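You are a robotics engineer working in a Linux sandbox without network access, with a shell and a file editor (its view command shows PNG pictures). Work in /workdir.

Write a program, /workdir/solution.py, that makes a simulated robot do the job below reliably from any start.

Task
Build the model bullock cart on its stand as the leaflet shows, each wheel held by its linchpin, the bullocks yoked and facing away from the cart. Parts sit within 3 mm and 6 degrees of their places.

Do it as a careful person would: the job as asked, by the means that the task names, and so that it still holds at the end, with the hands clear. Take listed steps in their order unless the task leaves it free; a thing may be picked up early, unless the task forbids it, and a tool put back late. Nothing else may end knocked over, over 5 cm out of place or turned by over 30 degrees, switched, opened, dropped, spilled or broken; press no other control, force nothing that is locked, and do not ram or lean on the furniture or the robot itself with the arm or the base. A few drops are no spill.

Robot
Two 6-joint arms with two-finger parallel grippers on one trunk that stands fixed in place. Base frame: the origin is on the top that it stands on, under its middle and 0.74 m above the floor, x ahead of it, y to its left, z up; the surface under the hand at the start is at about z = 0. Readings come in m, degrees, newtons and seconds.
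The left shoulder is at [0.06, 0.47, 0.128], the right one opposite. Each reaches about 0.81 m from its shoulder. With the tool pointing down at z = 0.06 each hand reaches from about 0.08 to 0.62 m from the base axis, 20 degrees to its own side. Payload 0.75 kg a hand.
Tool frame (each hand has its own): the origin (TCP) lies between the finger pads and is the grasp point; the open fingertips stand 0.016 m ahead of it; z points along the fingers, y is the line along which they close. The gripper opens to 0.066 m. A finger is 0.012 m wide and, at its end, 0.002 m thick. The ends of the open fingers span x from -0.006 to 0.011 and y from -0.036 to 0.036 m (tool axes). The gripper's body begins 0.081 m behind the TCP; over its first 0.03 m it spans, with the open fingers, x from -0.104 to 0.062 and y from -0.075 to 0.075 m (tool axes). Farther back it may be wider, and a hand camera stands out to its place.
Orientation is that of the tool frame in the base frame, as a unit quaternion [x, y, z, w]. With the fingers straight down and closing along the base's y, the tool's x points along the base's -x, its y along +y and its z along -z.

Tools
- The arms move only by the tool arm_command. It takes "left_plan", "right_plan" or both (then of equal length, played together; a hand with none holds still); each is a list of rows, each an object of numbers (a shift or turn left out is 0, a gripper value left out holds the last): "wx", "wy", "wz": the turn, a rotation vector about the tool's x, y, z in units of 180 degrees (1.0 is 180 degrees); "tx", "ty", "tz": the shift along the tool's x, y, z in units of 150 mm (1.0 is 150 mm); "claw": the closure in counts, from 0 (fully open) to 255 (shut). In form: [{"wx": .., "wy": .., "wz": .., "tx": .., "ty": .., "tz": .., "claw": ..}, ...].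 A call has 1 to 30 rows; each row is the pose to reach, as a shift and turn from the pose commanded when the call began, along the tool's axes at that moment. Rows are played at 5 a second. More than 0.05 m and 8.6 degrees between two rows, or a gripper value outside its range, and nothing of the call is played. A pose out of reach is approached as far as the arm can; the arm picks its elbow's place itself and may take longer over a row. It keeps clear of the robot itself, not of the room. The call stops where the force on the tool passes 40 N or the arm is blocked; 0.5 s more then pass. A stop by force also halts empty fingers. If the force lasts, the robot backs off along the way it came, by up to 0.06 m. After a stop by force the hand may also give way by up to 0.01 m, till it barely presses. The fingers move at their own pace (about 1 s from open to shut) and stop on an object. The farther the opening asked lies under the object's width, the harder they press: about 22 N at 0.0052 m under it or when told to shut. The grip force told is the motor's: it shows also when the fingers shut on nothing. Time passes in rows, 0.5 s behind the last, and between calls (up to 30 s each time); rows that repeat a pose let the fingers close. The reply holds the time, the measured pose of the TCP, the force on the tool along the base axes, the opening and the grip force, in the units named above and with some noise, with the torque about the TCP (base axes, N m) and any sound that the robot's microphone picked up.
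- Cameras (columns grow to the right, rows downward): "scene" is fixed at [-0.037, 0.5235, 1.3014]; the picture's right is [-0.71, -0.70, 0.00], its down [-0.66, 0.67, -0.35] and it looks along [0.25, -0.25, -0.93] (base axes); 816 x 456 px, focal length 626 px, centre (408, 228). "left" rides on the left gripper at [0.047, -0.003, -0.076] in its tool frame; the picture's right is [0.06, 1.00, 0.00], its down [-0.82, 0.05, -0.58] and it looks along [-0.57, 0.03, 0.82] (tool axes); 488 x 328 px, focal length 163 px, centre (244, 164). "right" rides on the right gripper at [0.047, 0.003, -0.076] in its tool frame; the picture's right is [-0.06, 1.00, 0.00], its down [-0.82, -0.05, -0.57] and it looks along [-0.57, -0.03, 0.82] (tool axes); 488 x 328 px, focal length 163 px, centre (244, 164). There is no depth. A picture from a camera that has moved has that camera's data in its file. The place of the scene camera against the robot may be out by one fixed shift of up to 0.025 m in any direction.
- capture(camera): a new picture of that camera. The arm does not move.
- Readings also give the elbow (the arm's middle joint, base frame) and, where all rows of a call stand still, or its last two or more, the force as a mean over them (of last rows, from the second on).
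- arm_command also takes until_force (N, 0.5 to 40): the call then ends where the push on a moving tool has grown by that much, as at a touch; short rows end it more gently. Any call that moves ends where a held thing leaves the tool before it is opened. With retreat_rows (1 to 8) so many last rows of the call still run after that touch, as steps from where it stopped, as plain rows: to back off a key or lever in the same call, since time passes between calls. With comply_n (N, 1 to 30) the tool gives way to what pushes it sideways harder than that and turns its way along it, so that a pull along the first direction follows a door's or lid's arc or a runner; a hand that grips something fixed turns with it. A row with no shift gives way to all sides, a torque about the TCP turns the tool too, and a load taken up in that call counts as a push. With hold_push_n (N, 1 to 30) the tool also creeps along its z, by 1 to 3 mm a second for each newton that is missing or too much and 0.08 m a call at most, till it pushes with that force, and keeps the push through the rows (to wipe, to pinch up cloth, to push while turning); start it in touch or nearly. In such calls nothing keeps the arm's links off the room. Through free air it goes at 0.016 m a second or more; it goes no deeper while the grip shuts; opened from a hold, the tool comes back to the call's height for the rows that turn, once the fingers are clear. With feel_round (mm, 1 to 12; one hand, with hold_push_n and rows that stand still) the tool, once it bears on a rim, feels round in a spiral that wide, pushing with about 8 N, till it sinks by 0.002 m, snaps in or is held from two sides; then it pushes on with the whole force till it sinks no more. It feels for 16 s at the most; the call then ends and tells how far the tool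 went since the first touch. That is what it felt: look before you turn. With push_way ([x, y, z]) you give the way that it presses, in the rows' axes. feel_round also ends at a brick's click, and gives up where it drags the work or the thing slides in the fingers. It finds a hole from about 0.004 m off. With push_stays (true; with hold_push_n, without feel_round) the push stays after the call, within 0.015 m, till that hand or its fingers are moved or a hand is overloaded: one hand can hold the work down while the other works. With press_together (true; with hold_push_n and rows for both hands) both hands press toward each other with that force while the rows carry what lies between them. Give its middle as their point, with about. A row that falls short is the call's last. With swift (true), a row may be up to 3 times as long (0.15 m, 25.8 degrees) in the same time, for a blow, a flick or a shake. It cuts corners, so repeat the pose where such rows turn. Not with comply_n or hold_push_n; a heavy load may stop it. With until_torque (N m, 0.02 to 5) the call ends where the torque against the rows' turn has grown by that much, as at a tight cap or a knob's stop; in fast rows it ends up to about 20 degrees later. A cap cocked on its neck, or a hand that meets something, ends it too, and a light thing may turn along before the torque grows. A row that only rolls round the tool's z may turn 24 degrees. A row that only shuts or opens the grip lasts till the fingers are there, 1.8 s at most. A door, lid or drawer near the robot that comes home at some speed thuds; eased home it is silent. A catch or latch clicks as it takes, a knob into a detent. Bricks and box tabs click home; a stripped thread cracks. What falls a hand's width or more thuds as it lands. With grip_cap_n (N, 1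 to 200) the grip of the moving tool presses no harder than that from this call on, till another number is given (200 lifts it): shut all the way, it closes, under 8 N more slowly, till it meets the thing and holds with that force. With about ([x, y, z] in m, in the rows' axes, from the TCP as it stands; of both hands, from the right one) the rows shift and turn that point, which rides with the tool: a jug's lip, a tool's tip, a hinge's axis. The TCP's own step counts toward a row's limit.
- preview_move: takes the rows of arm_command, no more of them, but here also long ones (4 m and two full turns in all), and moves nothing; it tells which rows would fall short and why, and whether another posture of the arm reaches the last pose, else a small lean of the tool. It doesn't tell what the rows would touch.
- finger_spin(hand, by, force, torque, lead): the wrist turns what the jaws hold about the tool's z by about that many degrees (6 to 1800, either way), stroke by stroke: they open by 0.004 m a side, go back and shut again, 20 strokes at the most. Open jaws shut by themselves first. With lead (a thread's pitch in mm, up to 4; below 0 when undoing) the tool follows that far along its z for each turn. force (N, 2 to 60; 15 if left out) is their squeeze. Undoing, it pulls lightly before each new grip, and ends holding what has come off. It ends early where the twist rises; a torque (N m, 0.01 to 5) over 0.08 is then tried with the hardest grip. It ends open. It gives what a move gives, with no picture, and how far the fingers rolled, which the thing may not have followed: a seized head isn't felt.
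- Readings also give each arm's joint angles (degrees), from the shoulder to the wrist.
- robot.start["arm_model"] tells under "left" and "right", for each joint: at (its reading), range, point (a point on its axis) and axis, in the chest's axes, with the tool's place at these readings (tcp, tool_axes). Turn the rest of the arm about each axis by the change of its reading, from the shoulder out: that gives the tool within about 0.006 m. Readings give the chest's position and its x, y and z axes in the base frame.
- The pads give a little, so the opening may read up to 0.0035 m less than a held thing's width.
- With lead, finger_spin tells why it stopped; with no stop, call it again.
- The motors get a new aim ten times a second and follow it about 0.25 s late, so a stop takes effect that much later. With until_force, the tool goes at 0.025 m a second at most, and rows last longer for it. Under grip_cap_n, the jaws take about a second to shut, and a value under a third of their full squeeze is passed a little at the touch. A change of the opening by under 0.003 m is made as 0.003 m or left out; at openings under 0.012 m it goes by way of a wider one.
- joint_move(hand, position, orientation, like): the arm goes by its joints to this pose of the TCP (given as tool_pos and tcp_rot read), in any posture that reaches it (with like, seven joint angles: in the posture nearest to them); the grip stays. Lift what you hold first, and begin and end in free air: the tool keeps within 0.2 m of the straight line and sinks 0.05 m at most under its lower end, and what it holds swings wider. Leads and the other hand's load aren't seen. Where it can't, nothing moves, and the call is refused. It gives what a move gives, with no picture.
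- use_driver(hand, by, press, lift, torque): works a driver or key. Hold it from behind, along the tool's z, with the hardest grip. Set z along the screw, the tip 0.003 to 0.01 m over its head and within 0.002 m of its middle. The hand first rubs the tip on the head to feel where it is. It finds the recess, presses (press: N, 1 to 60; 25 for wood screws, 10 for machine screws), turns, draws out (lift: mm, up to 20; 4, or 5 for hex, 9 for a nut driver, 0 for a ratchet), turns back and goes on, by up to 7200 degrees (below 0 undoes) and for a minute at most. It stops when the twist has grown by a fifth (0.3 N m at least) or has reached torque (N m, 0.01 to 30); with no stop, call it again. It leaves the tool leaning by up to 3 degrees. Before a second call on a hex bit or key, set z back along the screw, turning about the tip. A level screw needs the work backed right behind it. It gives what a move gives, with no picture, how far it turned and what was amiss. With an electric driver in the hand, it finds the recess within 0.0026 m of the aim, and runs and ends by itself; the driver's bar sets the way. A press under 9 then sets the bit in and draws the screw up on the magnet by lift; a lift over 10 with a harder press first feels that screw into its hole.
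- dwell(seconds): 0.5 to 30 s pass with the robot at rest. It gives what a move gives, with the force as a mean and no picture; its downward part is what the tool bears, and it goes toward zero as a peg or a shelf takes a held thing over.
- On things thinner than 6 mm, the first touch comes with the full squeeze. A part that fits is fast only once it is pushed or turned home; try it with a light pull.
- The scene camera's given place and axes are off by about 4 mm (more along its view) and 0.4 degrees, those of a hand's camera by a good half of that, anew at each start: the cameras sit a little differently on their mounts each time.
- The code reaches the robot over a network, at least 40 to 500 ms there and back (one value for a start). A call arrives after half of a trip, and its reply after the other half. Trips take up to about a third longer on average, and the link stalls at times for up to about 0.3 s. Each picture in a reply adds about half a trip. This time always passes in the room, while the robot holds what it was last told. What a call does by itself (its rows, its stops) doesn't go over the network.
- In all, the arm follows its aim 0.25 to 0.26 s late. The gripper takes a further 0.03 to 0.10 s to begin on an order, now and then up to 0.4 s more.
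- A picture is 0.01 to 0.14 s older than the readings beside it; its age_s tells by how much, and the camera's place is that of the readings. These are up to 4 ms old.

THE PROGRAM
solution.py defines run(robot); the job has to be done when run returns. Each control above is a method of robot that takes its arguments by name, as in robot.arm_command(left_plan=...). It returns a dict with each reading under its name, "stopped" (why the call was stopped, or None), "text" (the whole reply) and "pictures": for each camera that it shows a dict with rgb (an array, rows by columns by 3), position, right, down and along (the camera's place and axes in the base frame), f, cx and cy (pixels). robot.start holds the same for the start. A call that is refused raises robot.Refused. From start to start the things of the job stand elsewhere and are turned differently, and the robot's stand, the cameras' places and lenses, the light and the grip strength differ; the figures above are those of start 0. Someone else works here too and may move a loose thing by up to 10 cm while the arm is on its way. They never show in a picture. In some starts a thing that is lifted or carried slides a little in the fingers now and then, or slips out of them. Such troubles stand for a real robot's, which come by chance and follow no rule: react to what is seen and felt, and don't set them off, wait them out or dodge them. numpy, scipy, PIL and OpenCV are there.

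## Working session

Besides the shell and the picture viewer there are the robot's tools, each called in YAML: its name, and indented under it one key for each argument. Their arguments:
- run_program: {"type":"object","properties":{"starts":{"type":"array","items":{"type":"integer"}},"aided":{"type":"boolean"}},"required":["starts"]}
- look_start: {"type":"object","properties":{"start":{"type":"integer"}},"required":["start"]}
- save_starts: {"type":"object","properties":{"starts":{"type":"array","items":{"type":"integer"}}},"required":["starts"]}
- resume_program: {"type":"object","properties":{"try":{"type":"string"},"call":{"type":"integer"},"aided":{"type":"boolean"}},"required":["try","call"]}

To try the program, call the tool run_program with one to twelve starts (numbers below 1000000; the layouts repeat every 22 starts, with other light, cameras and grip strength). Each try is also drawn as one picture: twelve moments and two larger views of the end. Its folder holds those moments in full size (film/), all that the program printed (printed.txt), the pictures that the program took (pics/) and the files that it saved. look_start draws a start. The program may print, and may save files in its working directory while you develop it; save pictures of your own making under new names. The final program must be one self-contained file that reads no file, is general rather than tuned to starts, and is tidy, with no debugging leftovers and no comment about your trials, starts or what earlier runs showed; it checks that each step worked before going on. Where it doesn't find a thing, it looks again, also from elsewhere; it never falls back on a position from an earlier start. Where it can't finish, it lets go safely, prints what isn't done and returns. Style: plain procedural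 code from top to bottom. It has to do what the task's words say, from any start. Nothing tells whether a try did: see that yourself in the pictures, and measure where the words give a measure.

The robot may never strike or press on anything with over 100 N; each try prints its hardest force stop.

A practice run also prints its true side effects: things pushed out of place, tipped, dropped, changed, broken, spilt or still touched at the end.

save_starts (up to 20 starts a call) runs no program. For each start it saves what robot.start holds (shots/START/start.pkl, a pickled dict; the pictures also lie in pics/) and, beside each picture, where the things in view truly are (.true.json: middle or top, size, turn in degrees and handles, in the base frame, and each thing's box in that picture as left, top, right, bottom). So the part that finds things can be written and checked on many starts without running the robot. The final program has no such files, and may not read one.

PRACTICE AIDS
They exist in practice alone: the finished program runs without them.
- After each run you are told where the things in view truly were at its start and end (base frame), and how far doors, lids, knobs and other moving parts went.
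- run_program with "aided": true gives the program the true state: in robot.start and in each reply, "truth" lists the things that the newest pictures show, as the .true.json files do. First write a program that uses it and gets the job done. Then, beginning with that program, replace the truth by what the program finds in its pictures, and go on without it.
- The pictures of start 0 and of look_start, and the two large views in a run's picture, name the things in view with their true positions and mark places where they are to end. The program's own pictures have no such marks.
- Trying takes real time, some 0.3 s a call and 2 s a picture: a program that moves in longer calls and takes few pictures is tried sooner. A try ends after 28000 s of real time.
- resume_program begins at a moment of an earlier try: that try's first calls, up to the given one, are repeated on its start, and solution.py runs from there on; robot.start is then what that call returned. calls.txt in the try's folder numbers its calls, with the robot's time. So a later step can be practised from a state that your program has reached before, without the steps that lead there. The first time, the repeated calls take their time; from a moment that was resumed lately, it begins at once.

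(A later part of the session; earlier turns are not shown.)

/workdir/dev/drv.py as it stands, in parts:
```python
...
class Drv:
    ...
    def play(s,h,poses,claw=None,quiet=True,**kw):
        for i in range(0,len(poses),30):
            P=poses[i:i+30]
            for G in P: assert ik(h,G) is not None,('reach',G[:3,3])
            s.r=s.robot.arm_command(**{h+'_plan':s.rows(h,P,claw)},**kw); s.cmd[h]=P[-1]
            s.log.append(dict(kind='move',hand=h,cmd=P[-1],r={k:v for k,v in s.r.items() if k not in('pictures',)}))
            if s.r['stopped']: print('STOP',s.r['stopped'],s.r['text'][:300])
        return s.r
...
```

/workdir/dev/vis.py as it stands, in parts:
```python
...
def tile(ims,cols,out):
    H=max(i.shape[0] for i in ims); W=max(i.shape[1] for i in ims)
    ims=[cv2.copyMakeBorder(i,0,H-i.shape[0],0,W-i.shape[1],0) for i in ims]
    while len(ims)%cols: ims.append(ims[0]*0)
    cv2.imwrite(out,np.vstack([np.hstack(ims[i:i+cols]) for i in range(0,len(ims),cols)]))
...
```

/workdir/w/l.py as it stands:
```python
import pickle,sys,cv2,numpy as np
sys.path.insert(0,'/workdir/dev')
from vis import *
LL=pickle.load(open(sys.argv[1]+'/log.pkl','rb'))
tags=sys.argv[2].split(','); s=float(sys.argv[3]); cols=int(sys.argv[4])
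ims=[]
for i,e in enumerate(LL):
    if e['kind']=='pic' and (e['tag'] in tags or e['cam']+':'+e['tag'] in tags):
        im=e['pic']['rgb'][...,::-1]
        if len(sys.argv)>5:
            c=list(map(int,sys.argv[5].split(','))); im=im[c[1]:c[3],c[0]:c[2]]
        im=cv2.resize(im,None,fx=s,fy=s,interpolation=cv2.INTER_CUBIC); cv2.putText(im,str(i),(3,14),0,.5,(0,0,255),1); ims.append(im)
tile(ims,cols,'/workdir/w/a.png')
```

View /workdir/w/a.png

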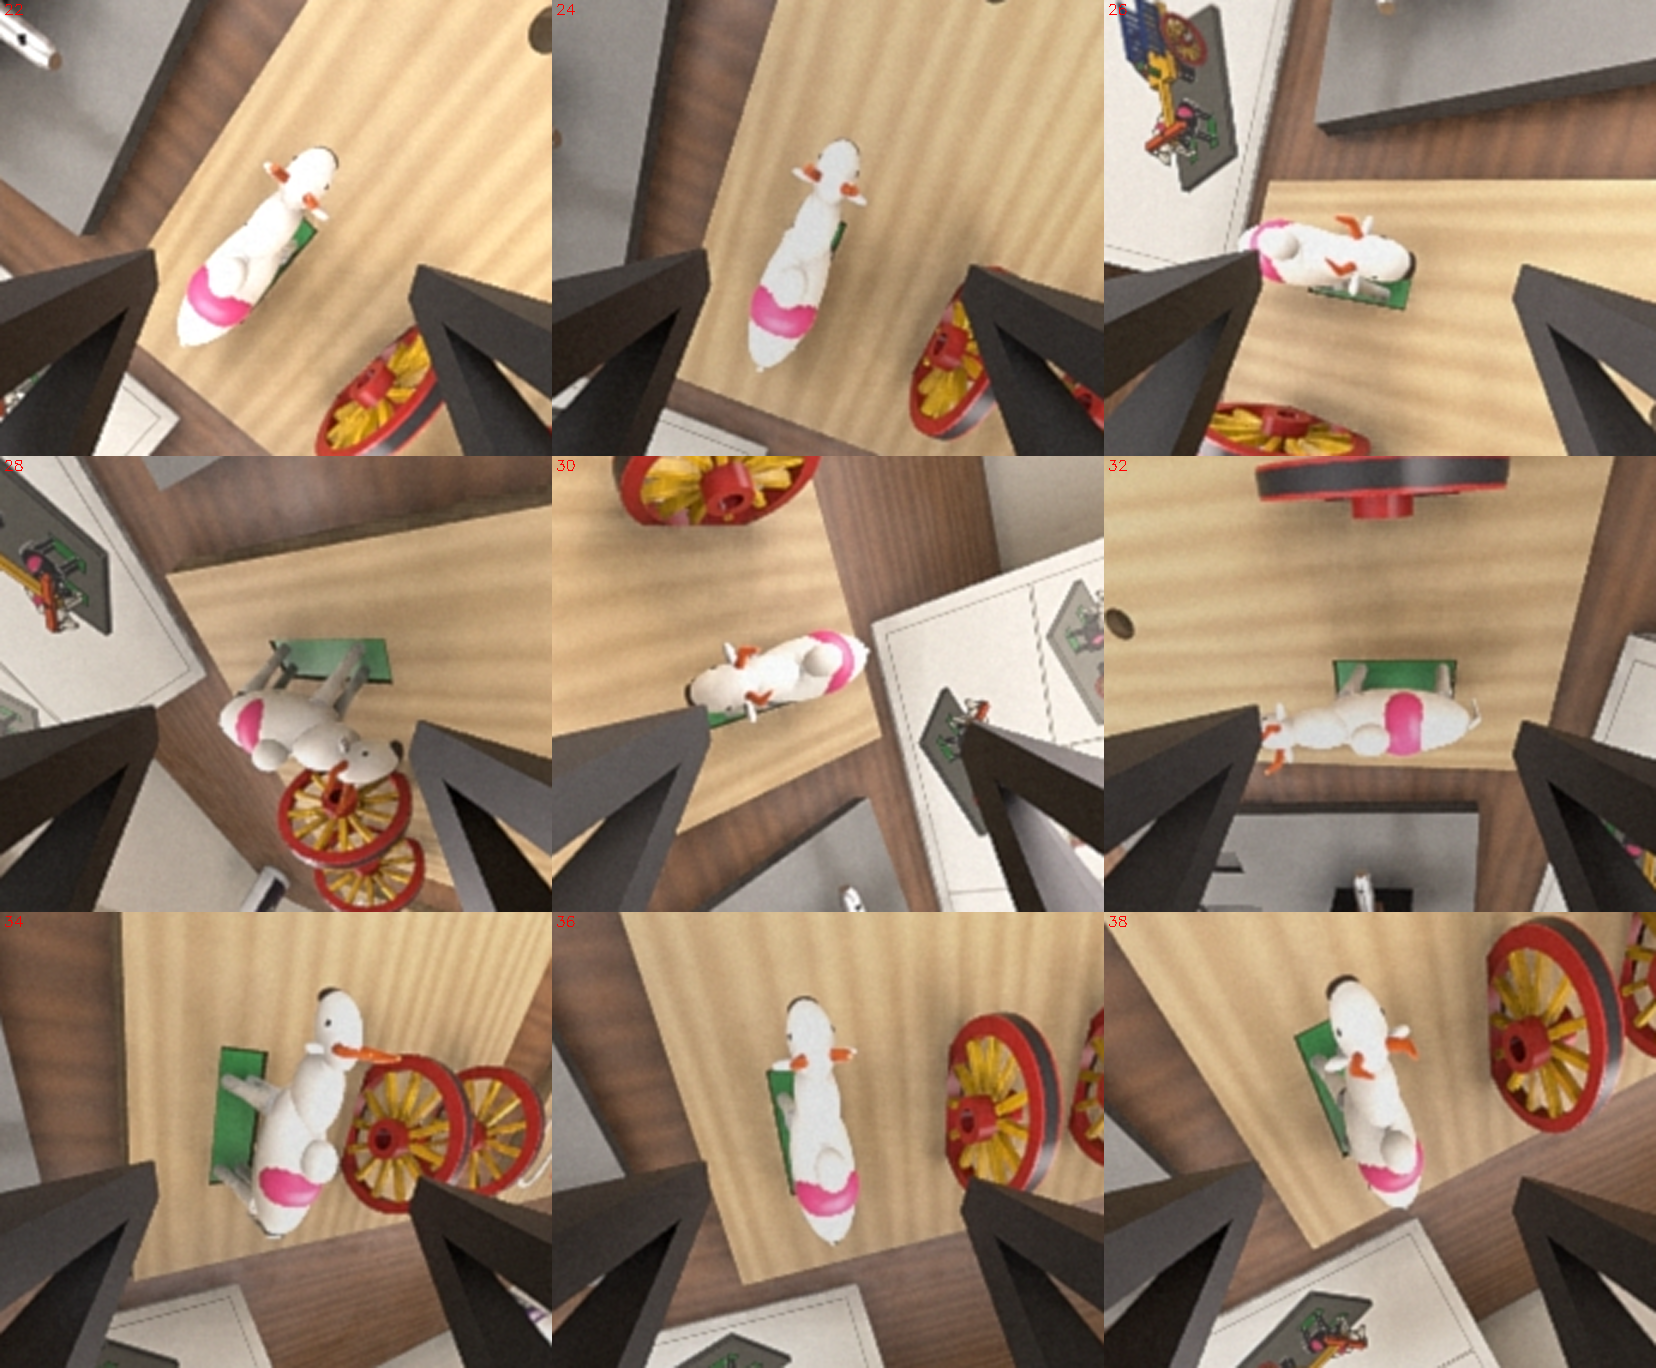

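View /workdir/start0/pics/000_scene.png

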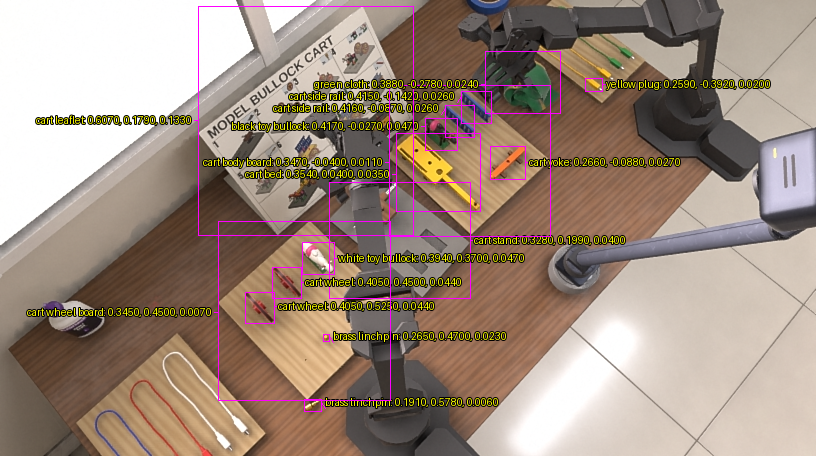

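```bash
cd /workdir; python3 w/l.py runs/008_start0 wheel,axle 2.0 4 150,20,350,190; cp w/a.png w/a1.png;  python3 w/l.py runs/008_start0 pin_up,pin_lie,doll 3.2 5 195,50,295,150; cp w/a.png w/a2.png; python3 w/l.py runs/008_start0 bed,yoke 1.3 4 90,0,400,220; cp w/a.png w/a3.png
```

```text
(no output)
```

View /workdir/w/a1.png

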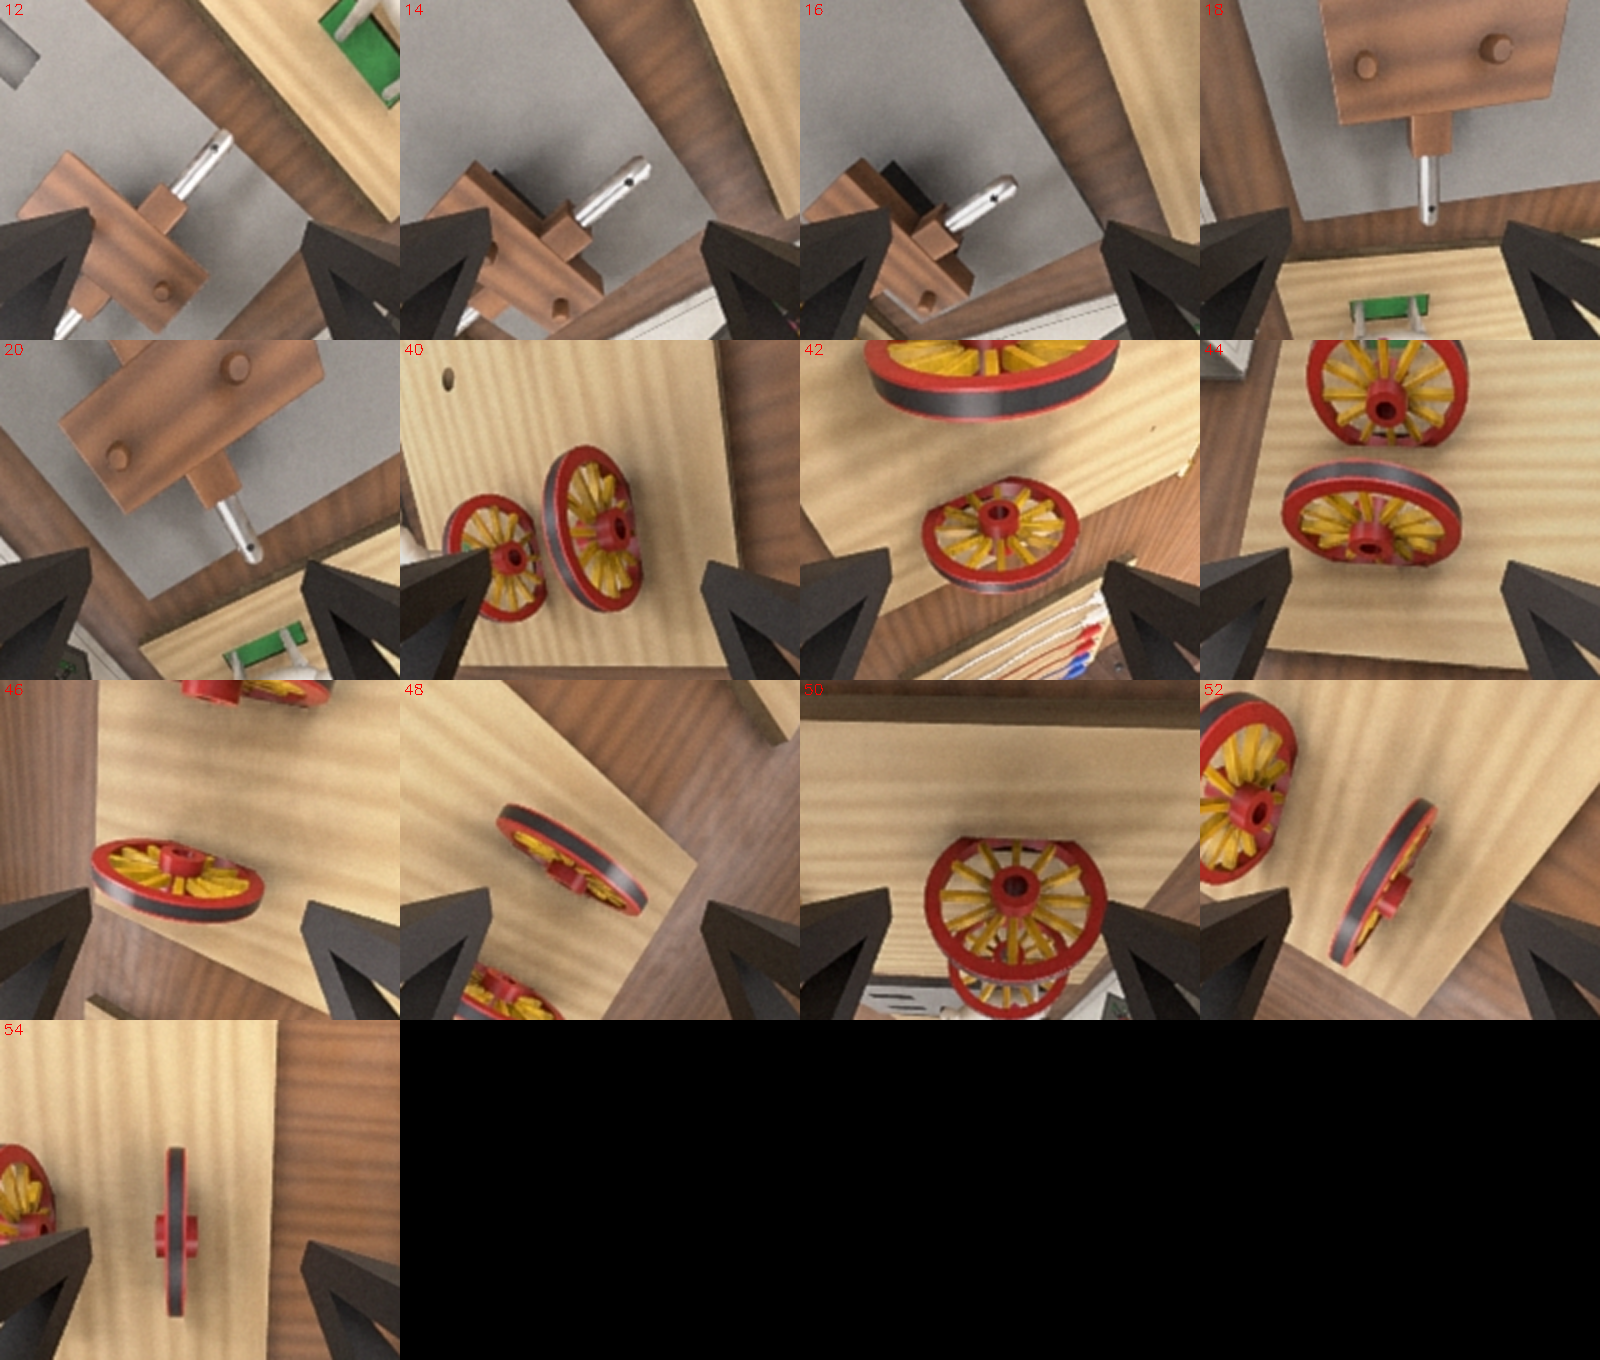

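View /workdir/w/a2.png

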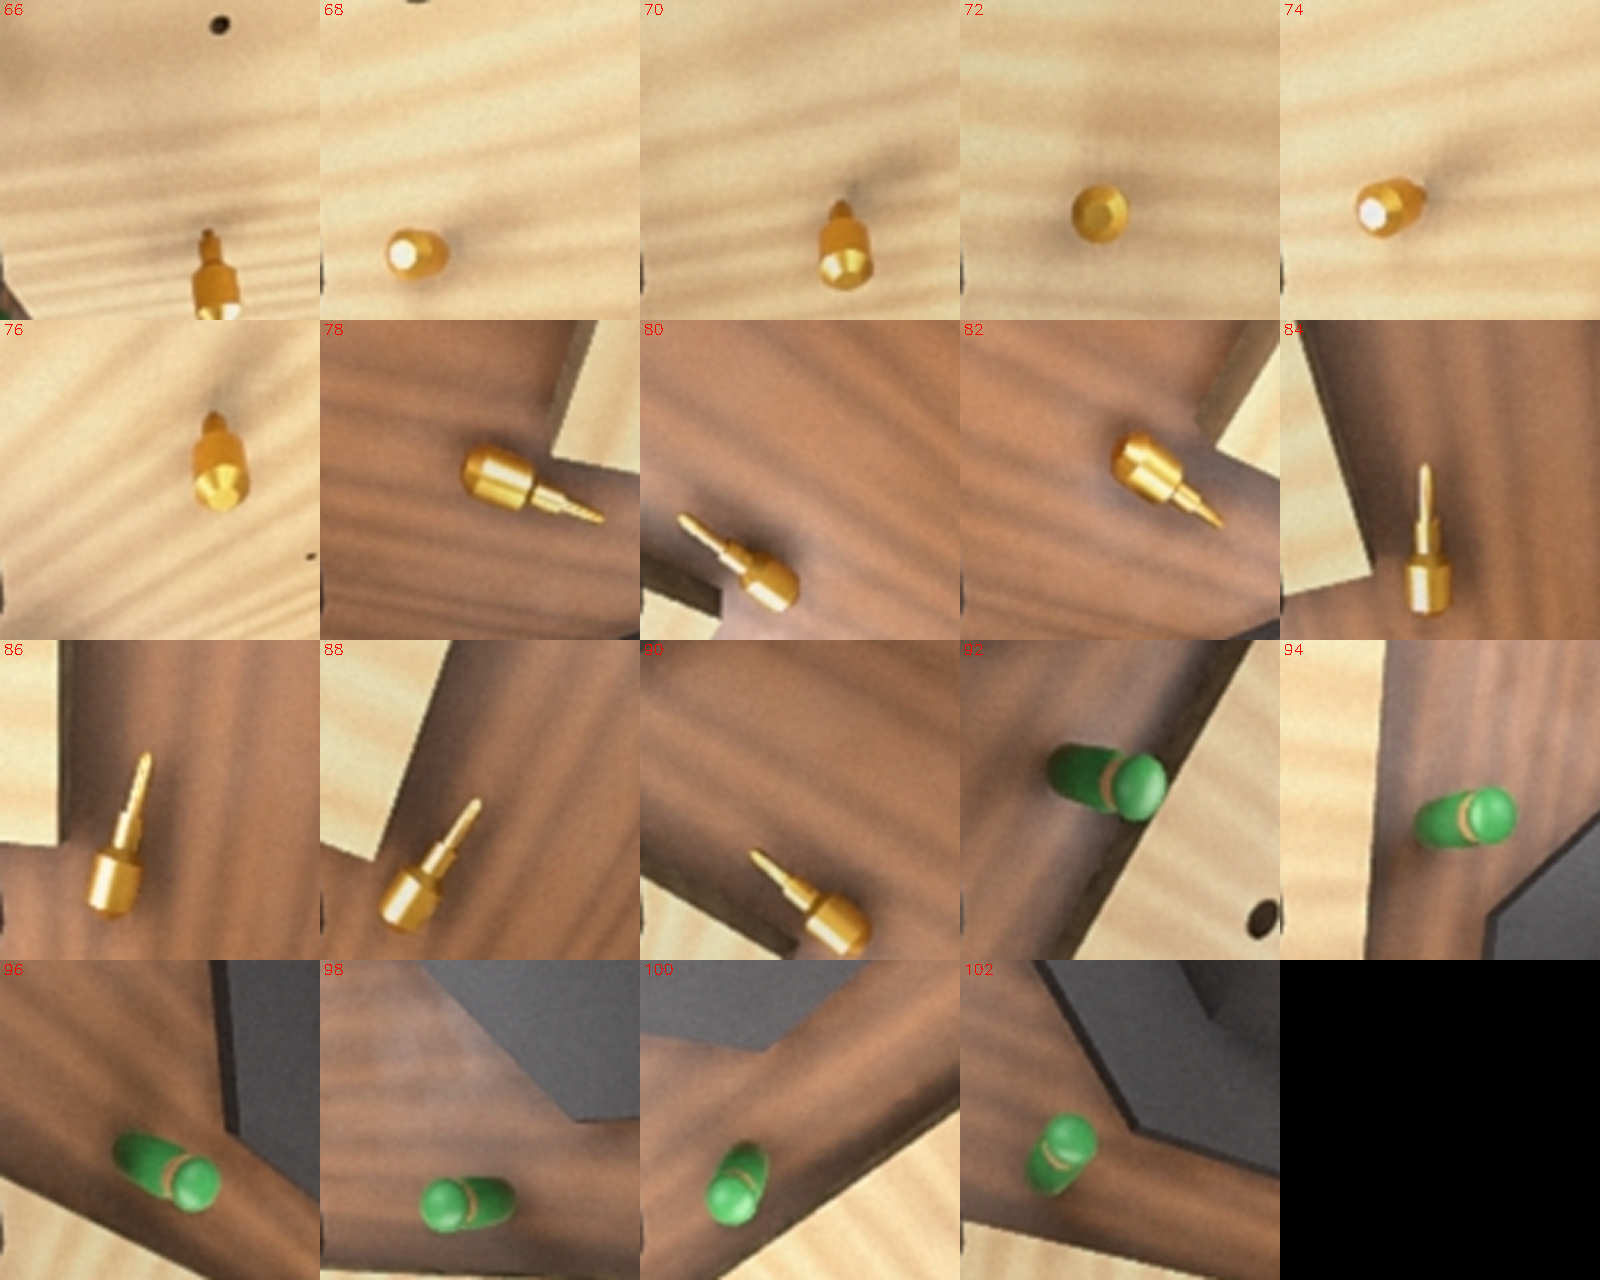

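View /workdir/w/a3.png

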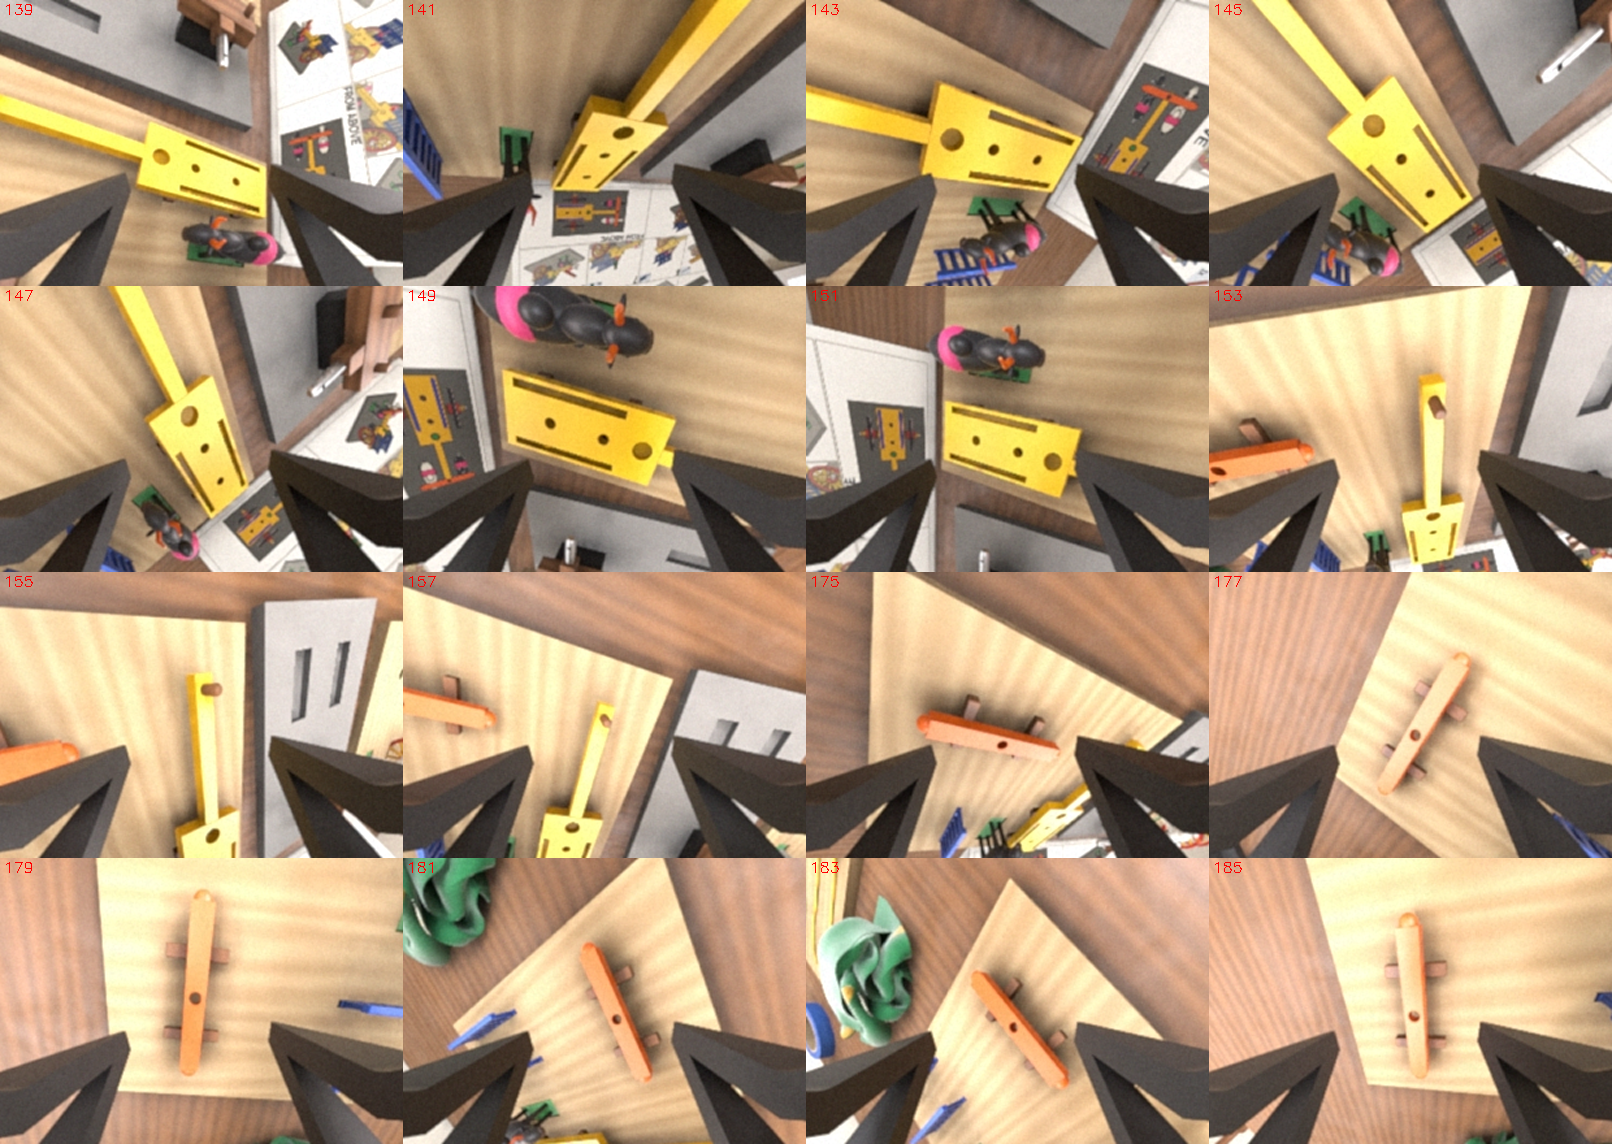

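```bash
cd /workdir; python3 w/l.py runs/008_start0 rail,black 1.9 4 140,20,350,200; cp w/a.png w/a1.png;  python3 w/l.py runs/008_start0 left:claw0,left:claw120,left:claw180,left:claw255,right:claw0,right:claw220 1.1 3; cp w/a.png w/a2.png; python3 w/l.py runs/008_start0 right:hand 1.6 3 80,0,420,240; cp w/a.png w/a3.png
python3 - <<'E'
import pickle
LL=pickle.load(open('runs/008_start0/log.pkl','rb'))
for e in LL:
    if e['kind']=='pic' and e['tag'].startswith('claw'): print(e['cam'],e['tag'],e['r'][e['cam']+'_finger_gap'],e['r'][e['cam']+'_finger_force'],end='; ')
E
```

```text
left claw0 0.066 0.1; left claw60 0.0499 0.0; left claw120 0.035 0.1; left claw180 0.019 0.0; left claw220 0.0101 0.0; left claw255 0.0 17.2; left claw0 0.066 0.0; right claw0 0.066 0.1; right claw60 0.0499 0.1; right claw120 0.035 0.1; right claw180 0.019 0.0; right claw220 0.0101 0.0; right claw255 0.0 17.5; right claw0 0.066 0.0; 
```

View /workdir/w/a1.png

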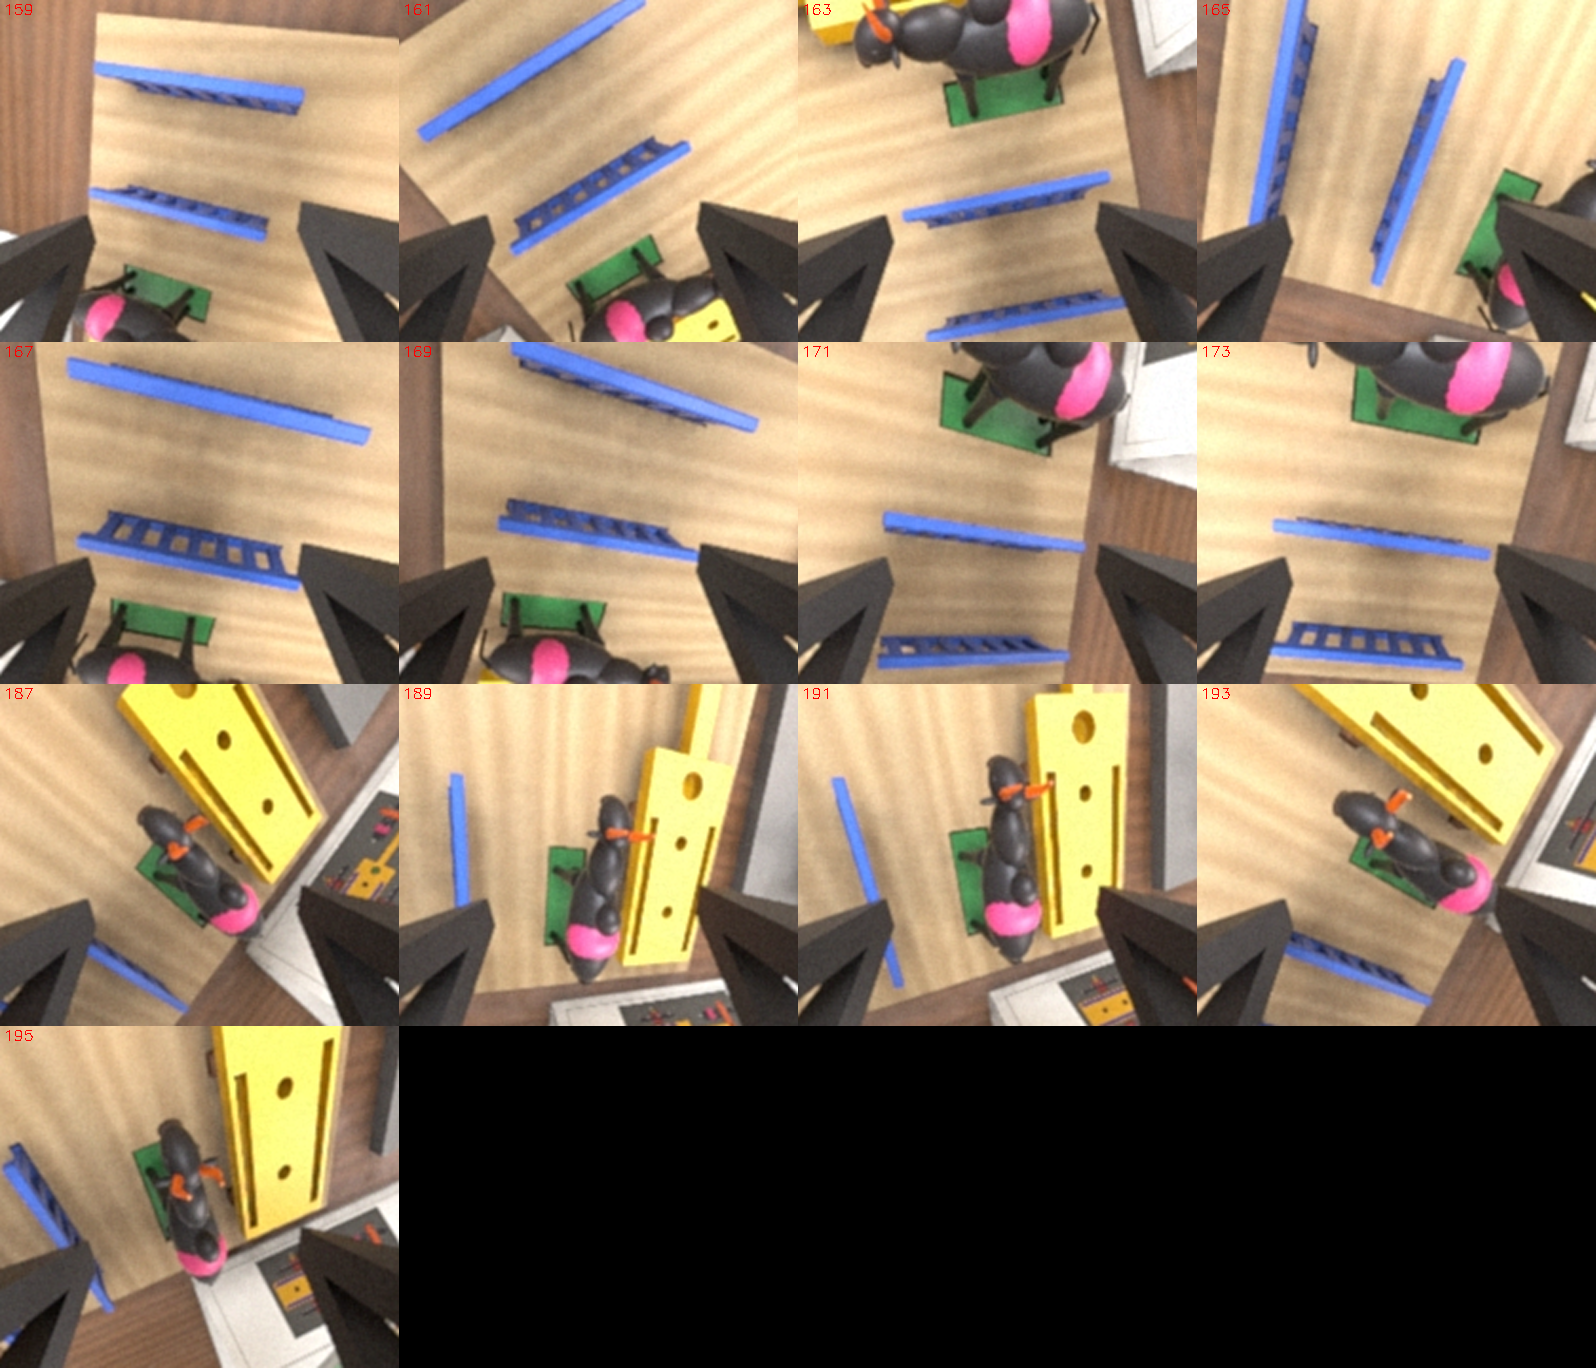

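View /workdir/w/a2.png

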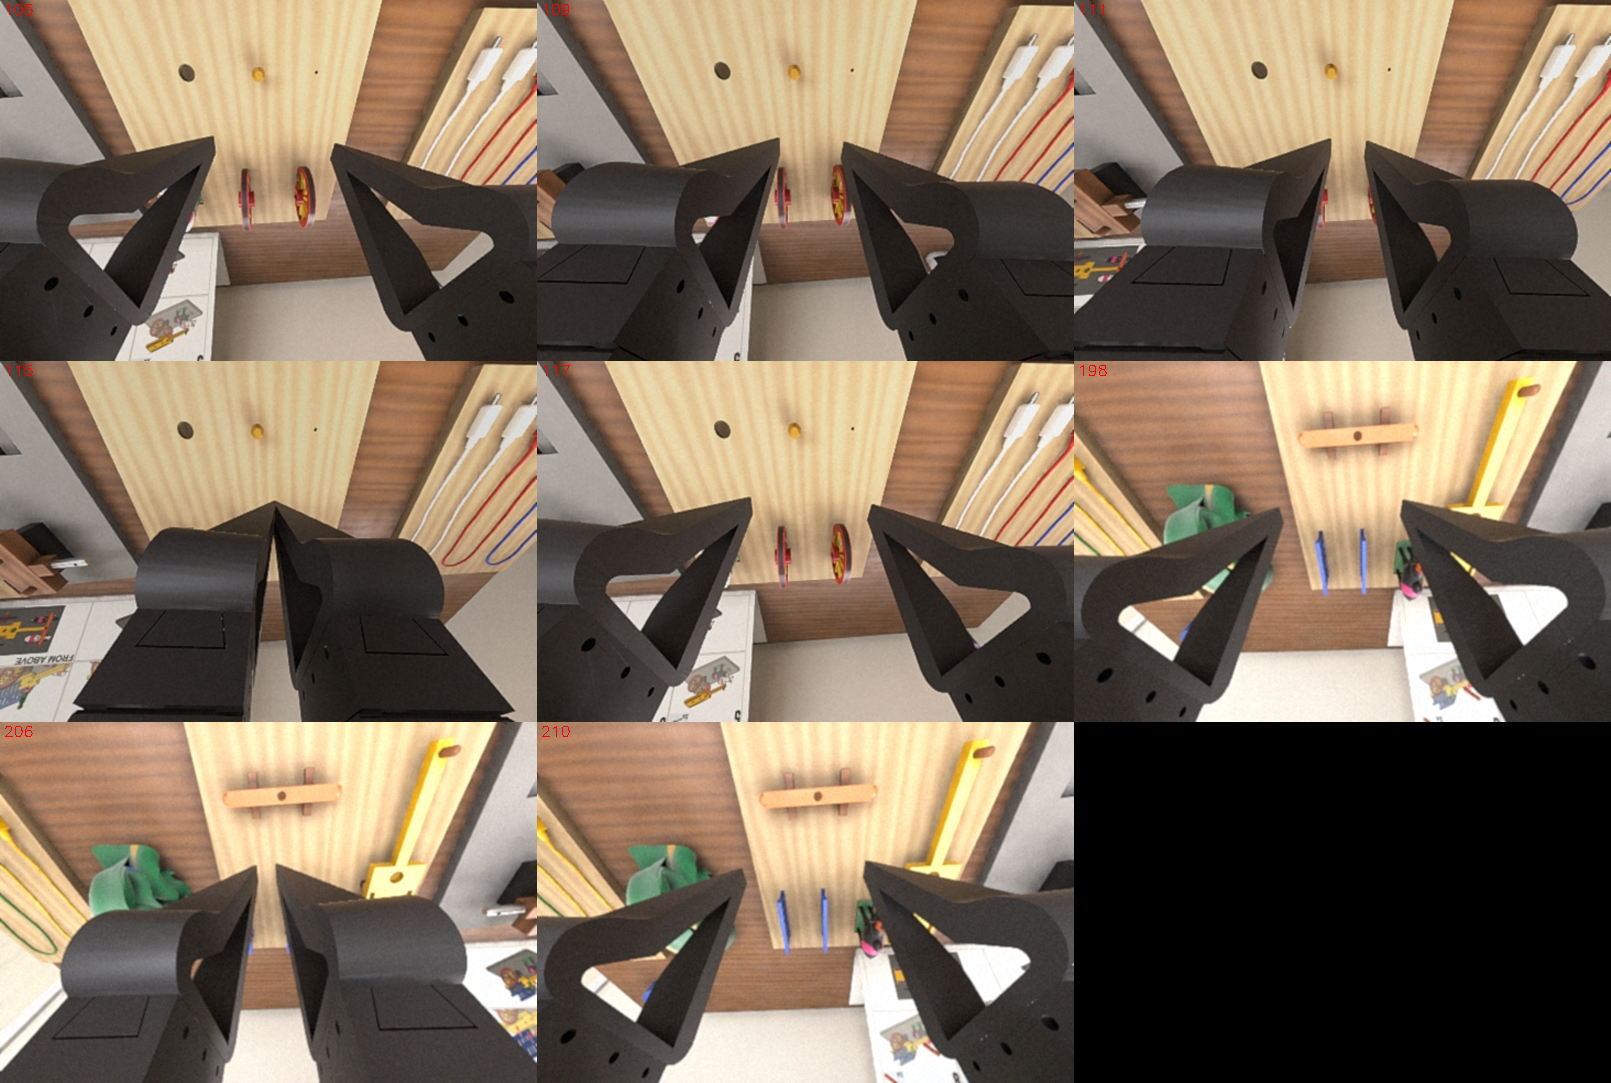

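View /workdir/w/a3.png

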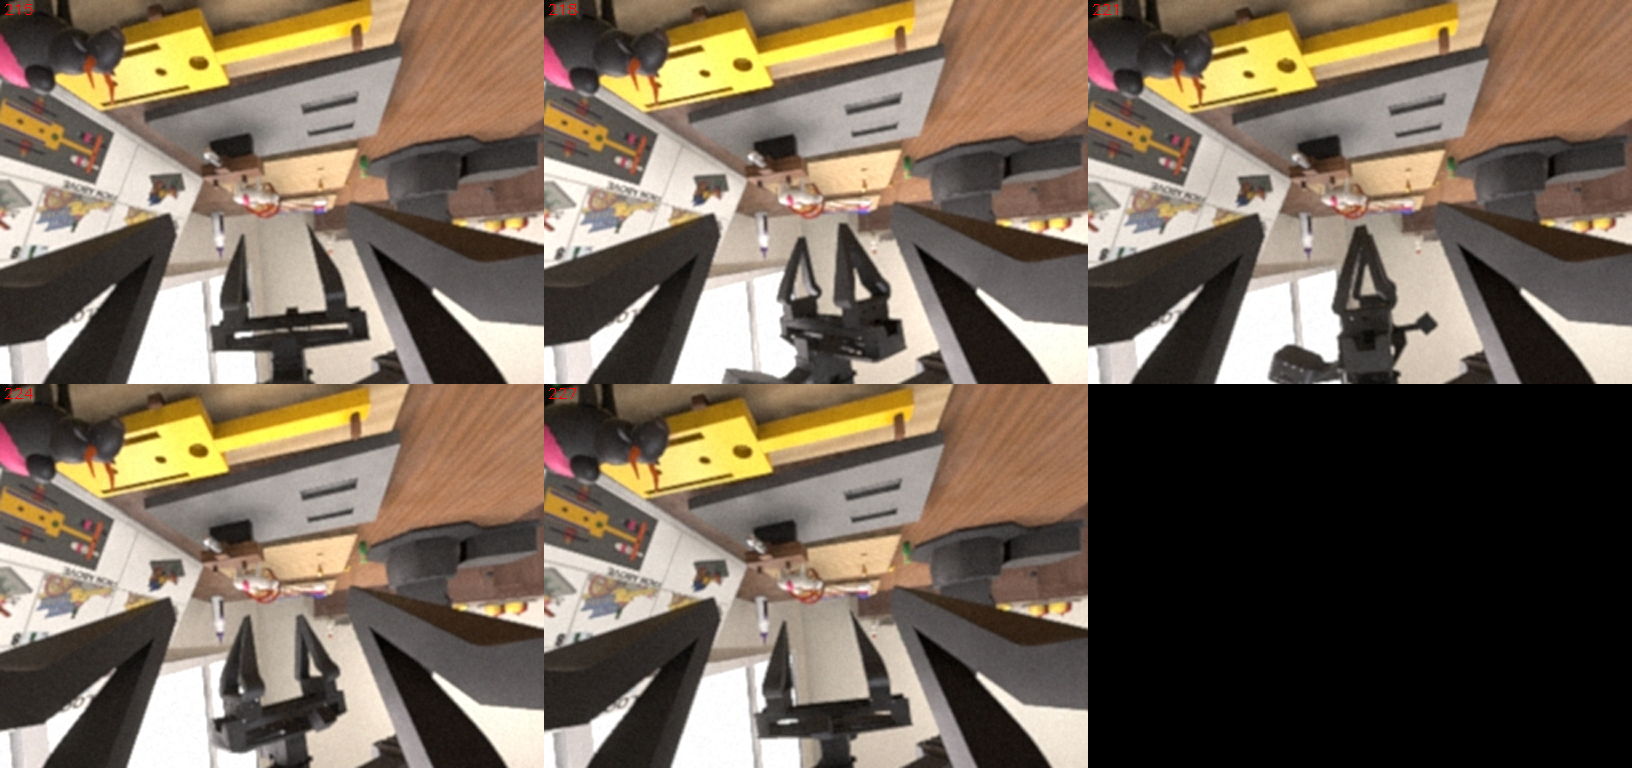

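```bash
cd /workdir; ls shots/1 shots/1/pics; python3 - <<'E'
import pickle,cv2,sys
sys.path.insert(0,'dev')
from vis import *
for h in('left','right'):
    ims=[]
    for i in range(30):
        s=pickle.load(open(f'shots/{i}/start.pkl','rb')); im=s['pictures'][h]['rgb'][0:230,70:420,::-1]; im=cv2.resize(im,None,fx=.92,fy=.92,interpolation=cv2.INTER_AREA); cv2.putText(im,str(i),(3,14),0,.5,(0,0,255),2); ims.append(im)
    tile(ims,5,f'w/a_{h}.png')
E
```

```text
shots/1:
pics
start.pkl

shots/1/pics:
000_left.json
000_left.png
000_left.true.json
000_right.json
000_right.png
000_right.true.json
000_scene.json
000_scene.png
000_scene.true.json
```

View /workdir/w/a_right.png

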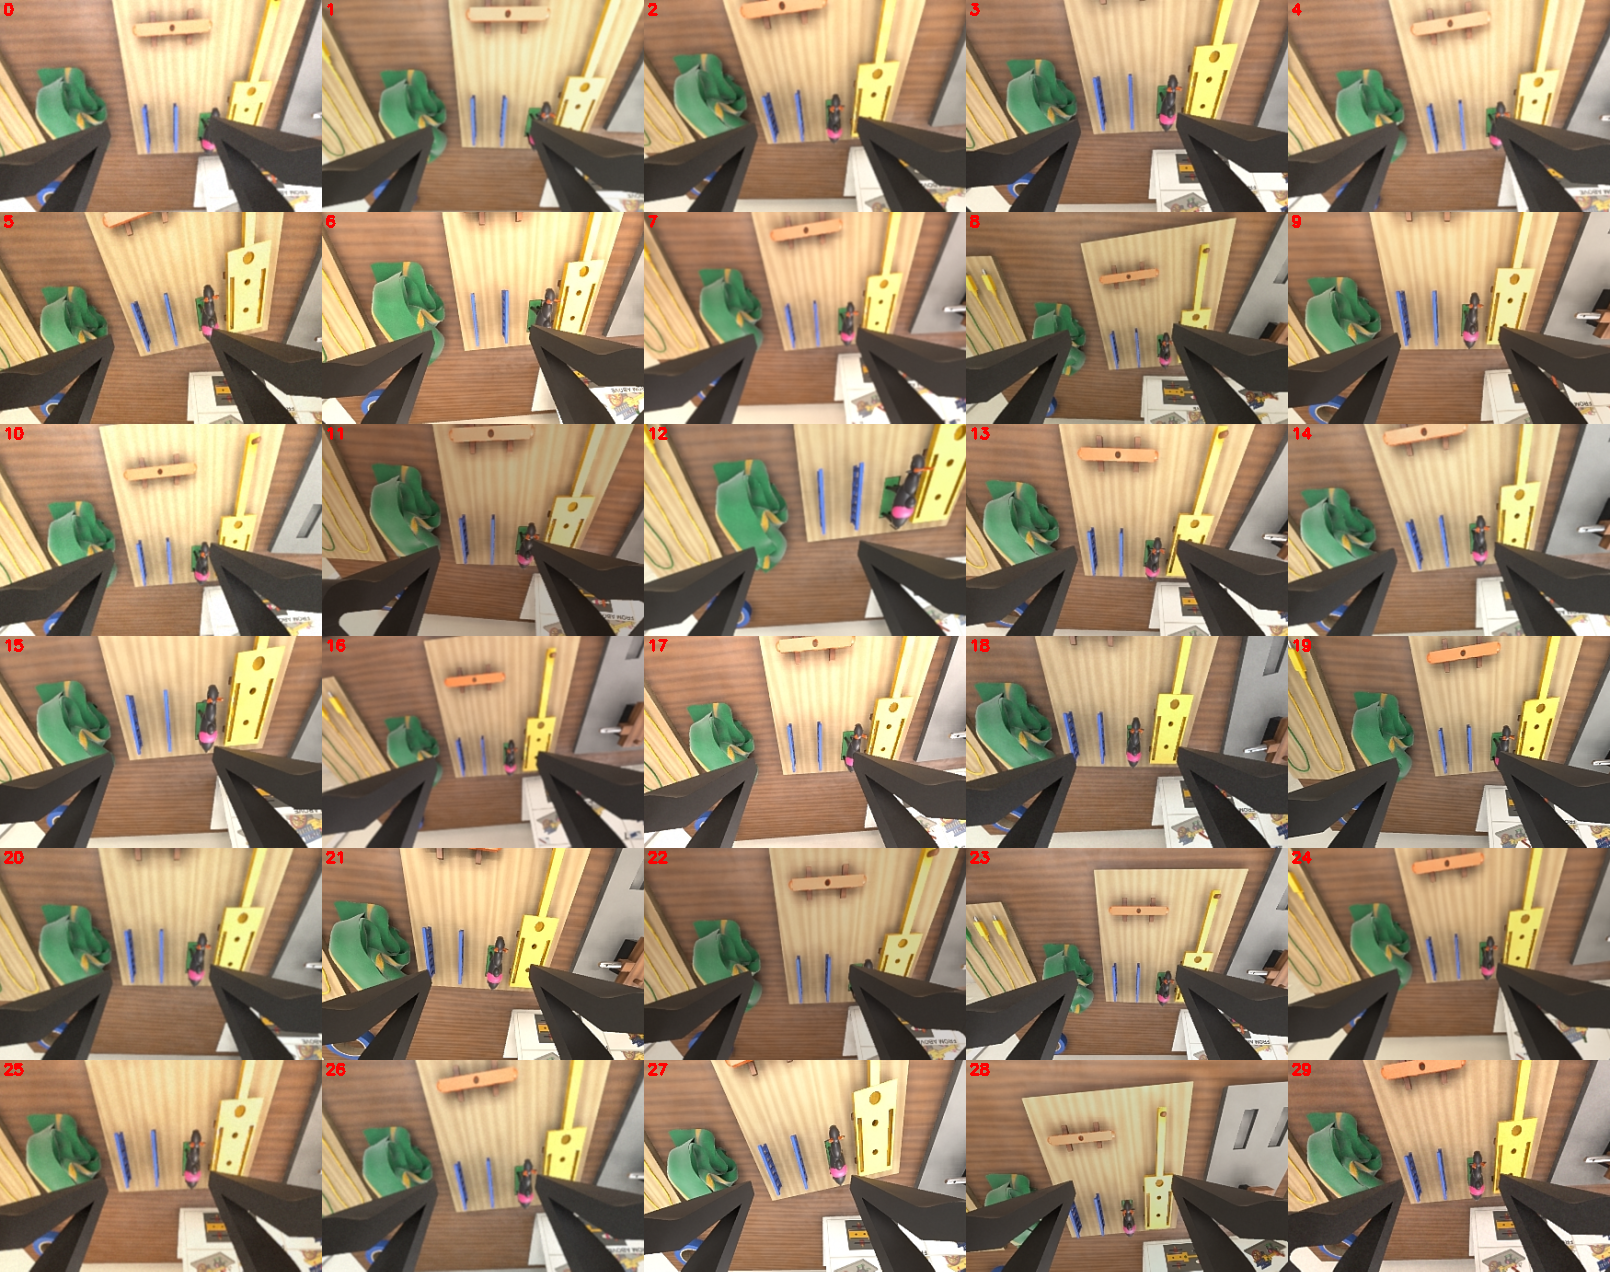

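```bash
cd /workdir; cat > w/grid.py <<'E'
import cv2,numpy as np
def grid(rgb,crop,s,step=20,gamma=1.,gain=1.):
    x0,y0,x1,y1=crop; im=rgb[y0:y1,x0:x1,::-1].astype(np.float32)/255
    im=(np.clip(im*gain,0,1)**gamma*255).astype(np.uint8); im=cv2.resize(im,None,fx=s,fy=s,interpolation=cv2.INTER_CUBIC)
    for x in range((x0//step+1)*step,x1,step):
        for y in range((y0//step+1)*step,y1,step):
            cv2.drawMarker(im,(int((x-x0+.5)*s),int((y-y0+.5)*s)),(0,255,255),cv2.MARKER_CROSS,5)
        cv2.putText(im,str(x),(int((x-x0)*s)-12,12),0,.4,(0,0,255),1)
    for y in range((y0//step+1)*step,y1,step): cv2.putText(im,str(y),(0,int((y-y0)*s)+5),0,.4,(0,0,255),1)
    return im
E
python3 - <<'E'
import pickle,sys
sys.path[:0]=['dev','w']
from vis import *; from grid import *
LL=pickle.load(open('runs/008_start0/log.pkl','rb'))
P=lambda i:LL[i]['pic']['rgb']
tile([grid(P(105),(0,100,488,328),3,gain=2.2,gamma=.8),grid(P(111),(0,100,488,328),3,gain=2.2,gamma=.8)],1,'w/a.png')
tile([grid(P(i),(170,120,340,250),4,gain=2,gamma=.8) for i in(215,221)],2,'w/b.png')
E
```

```text
(no output)
```

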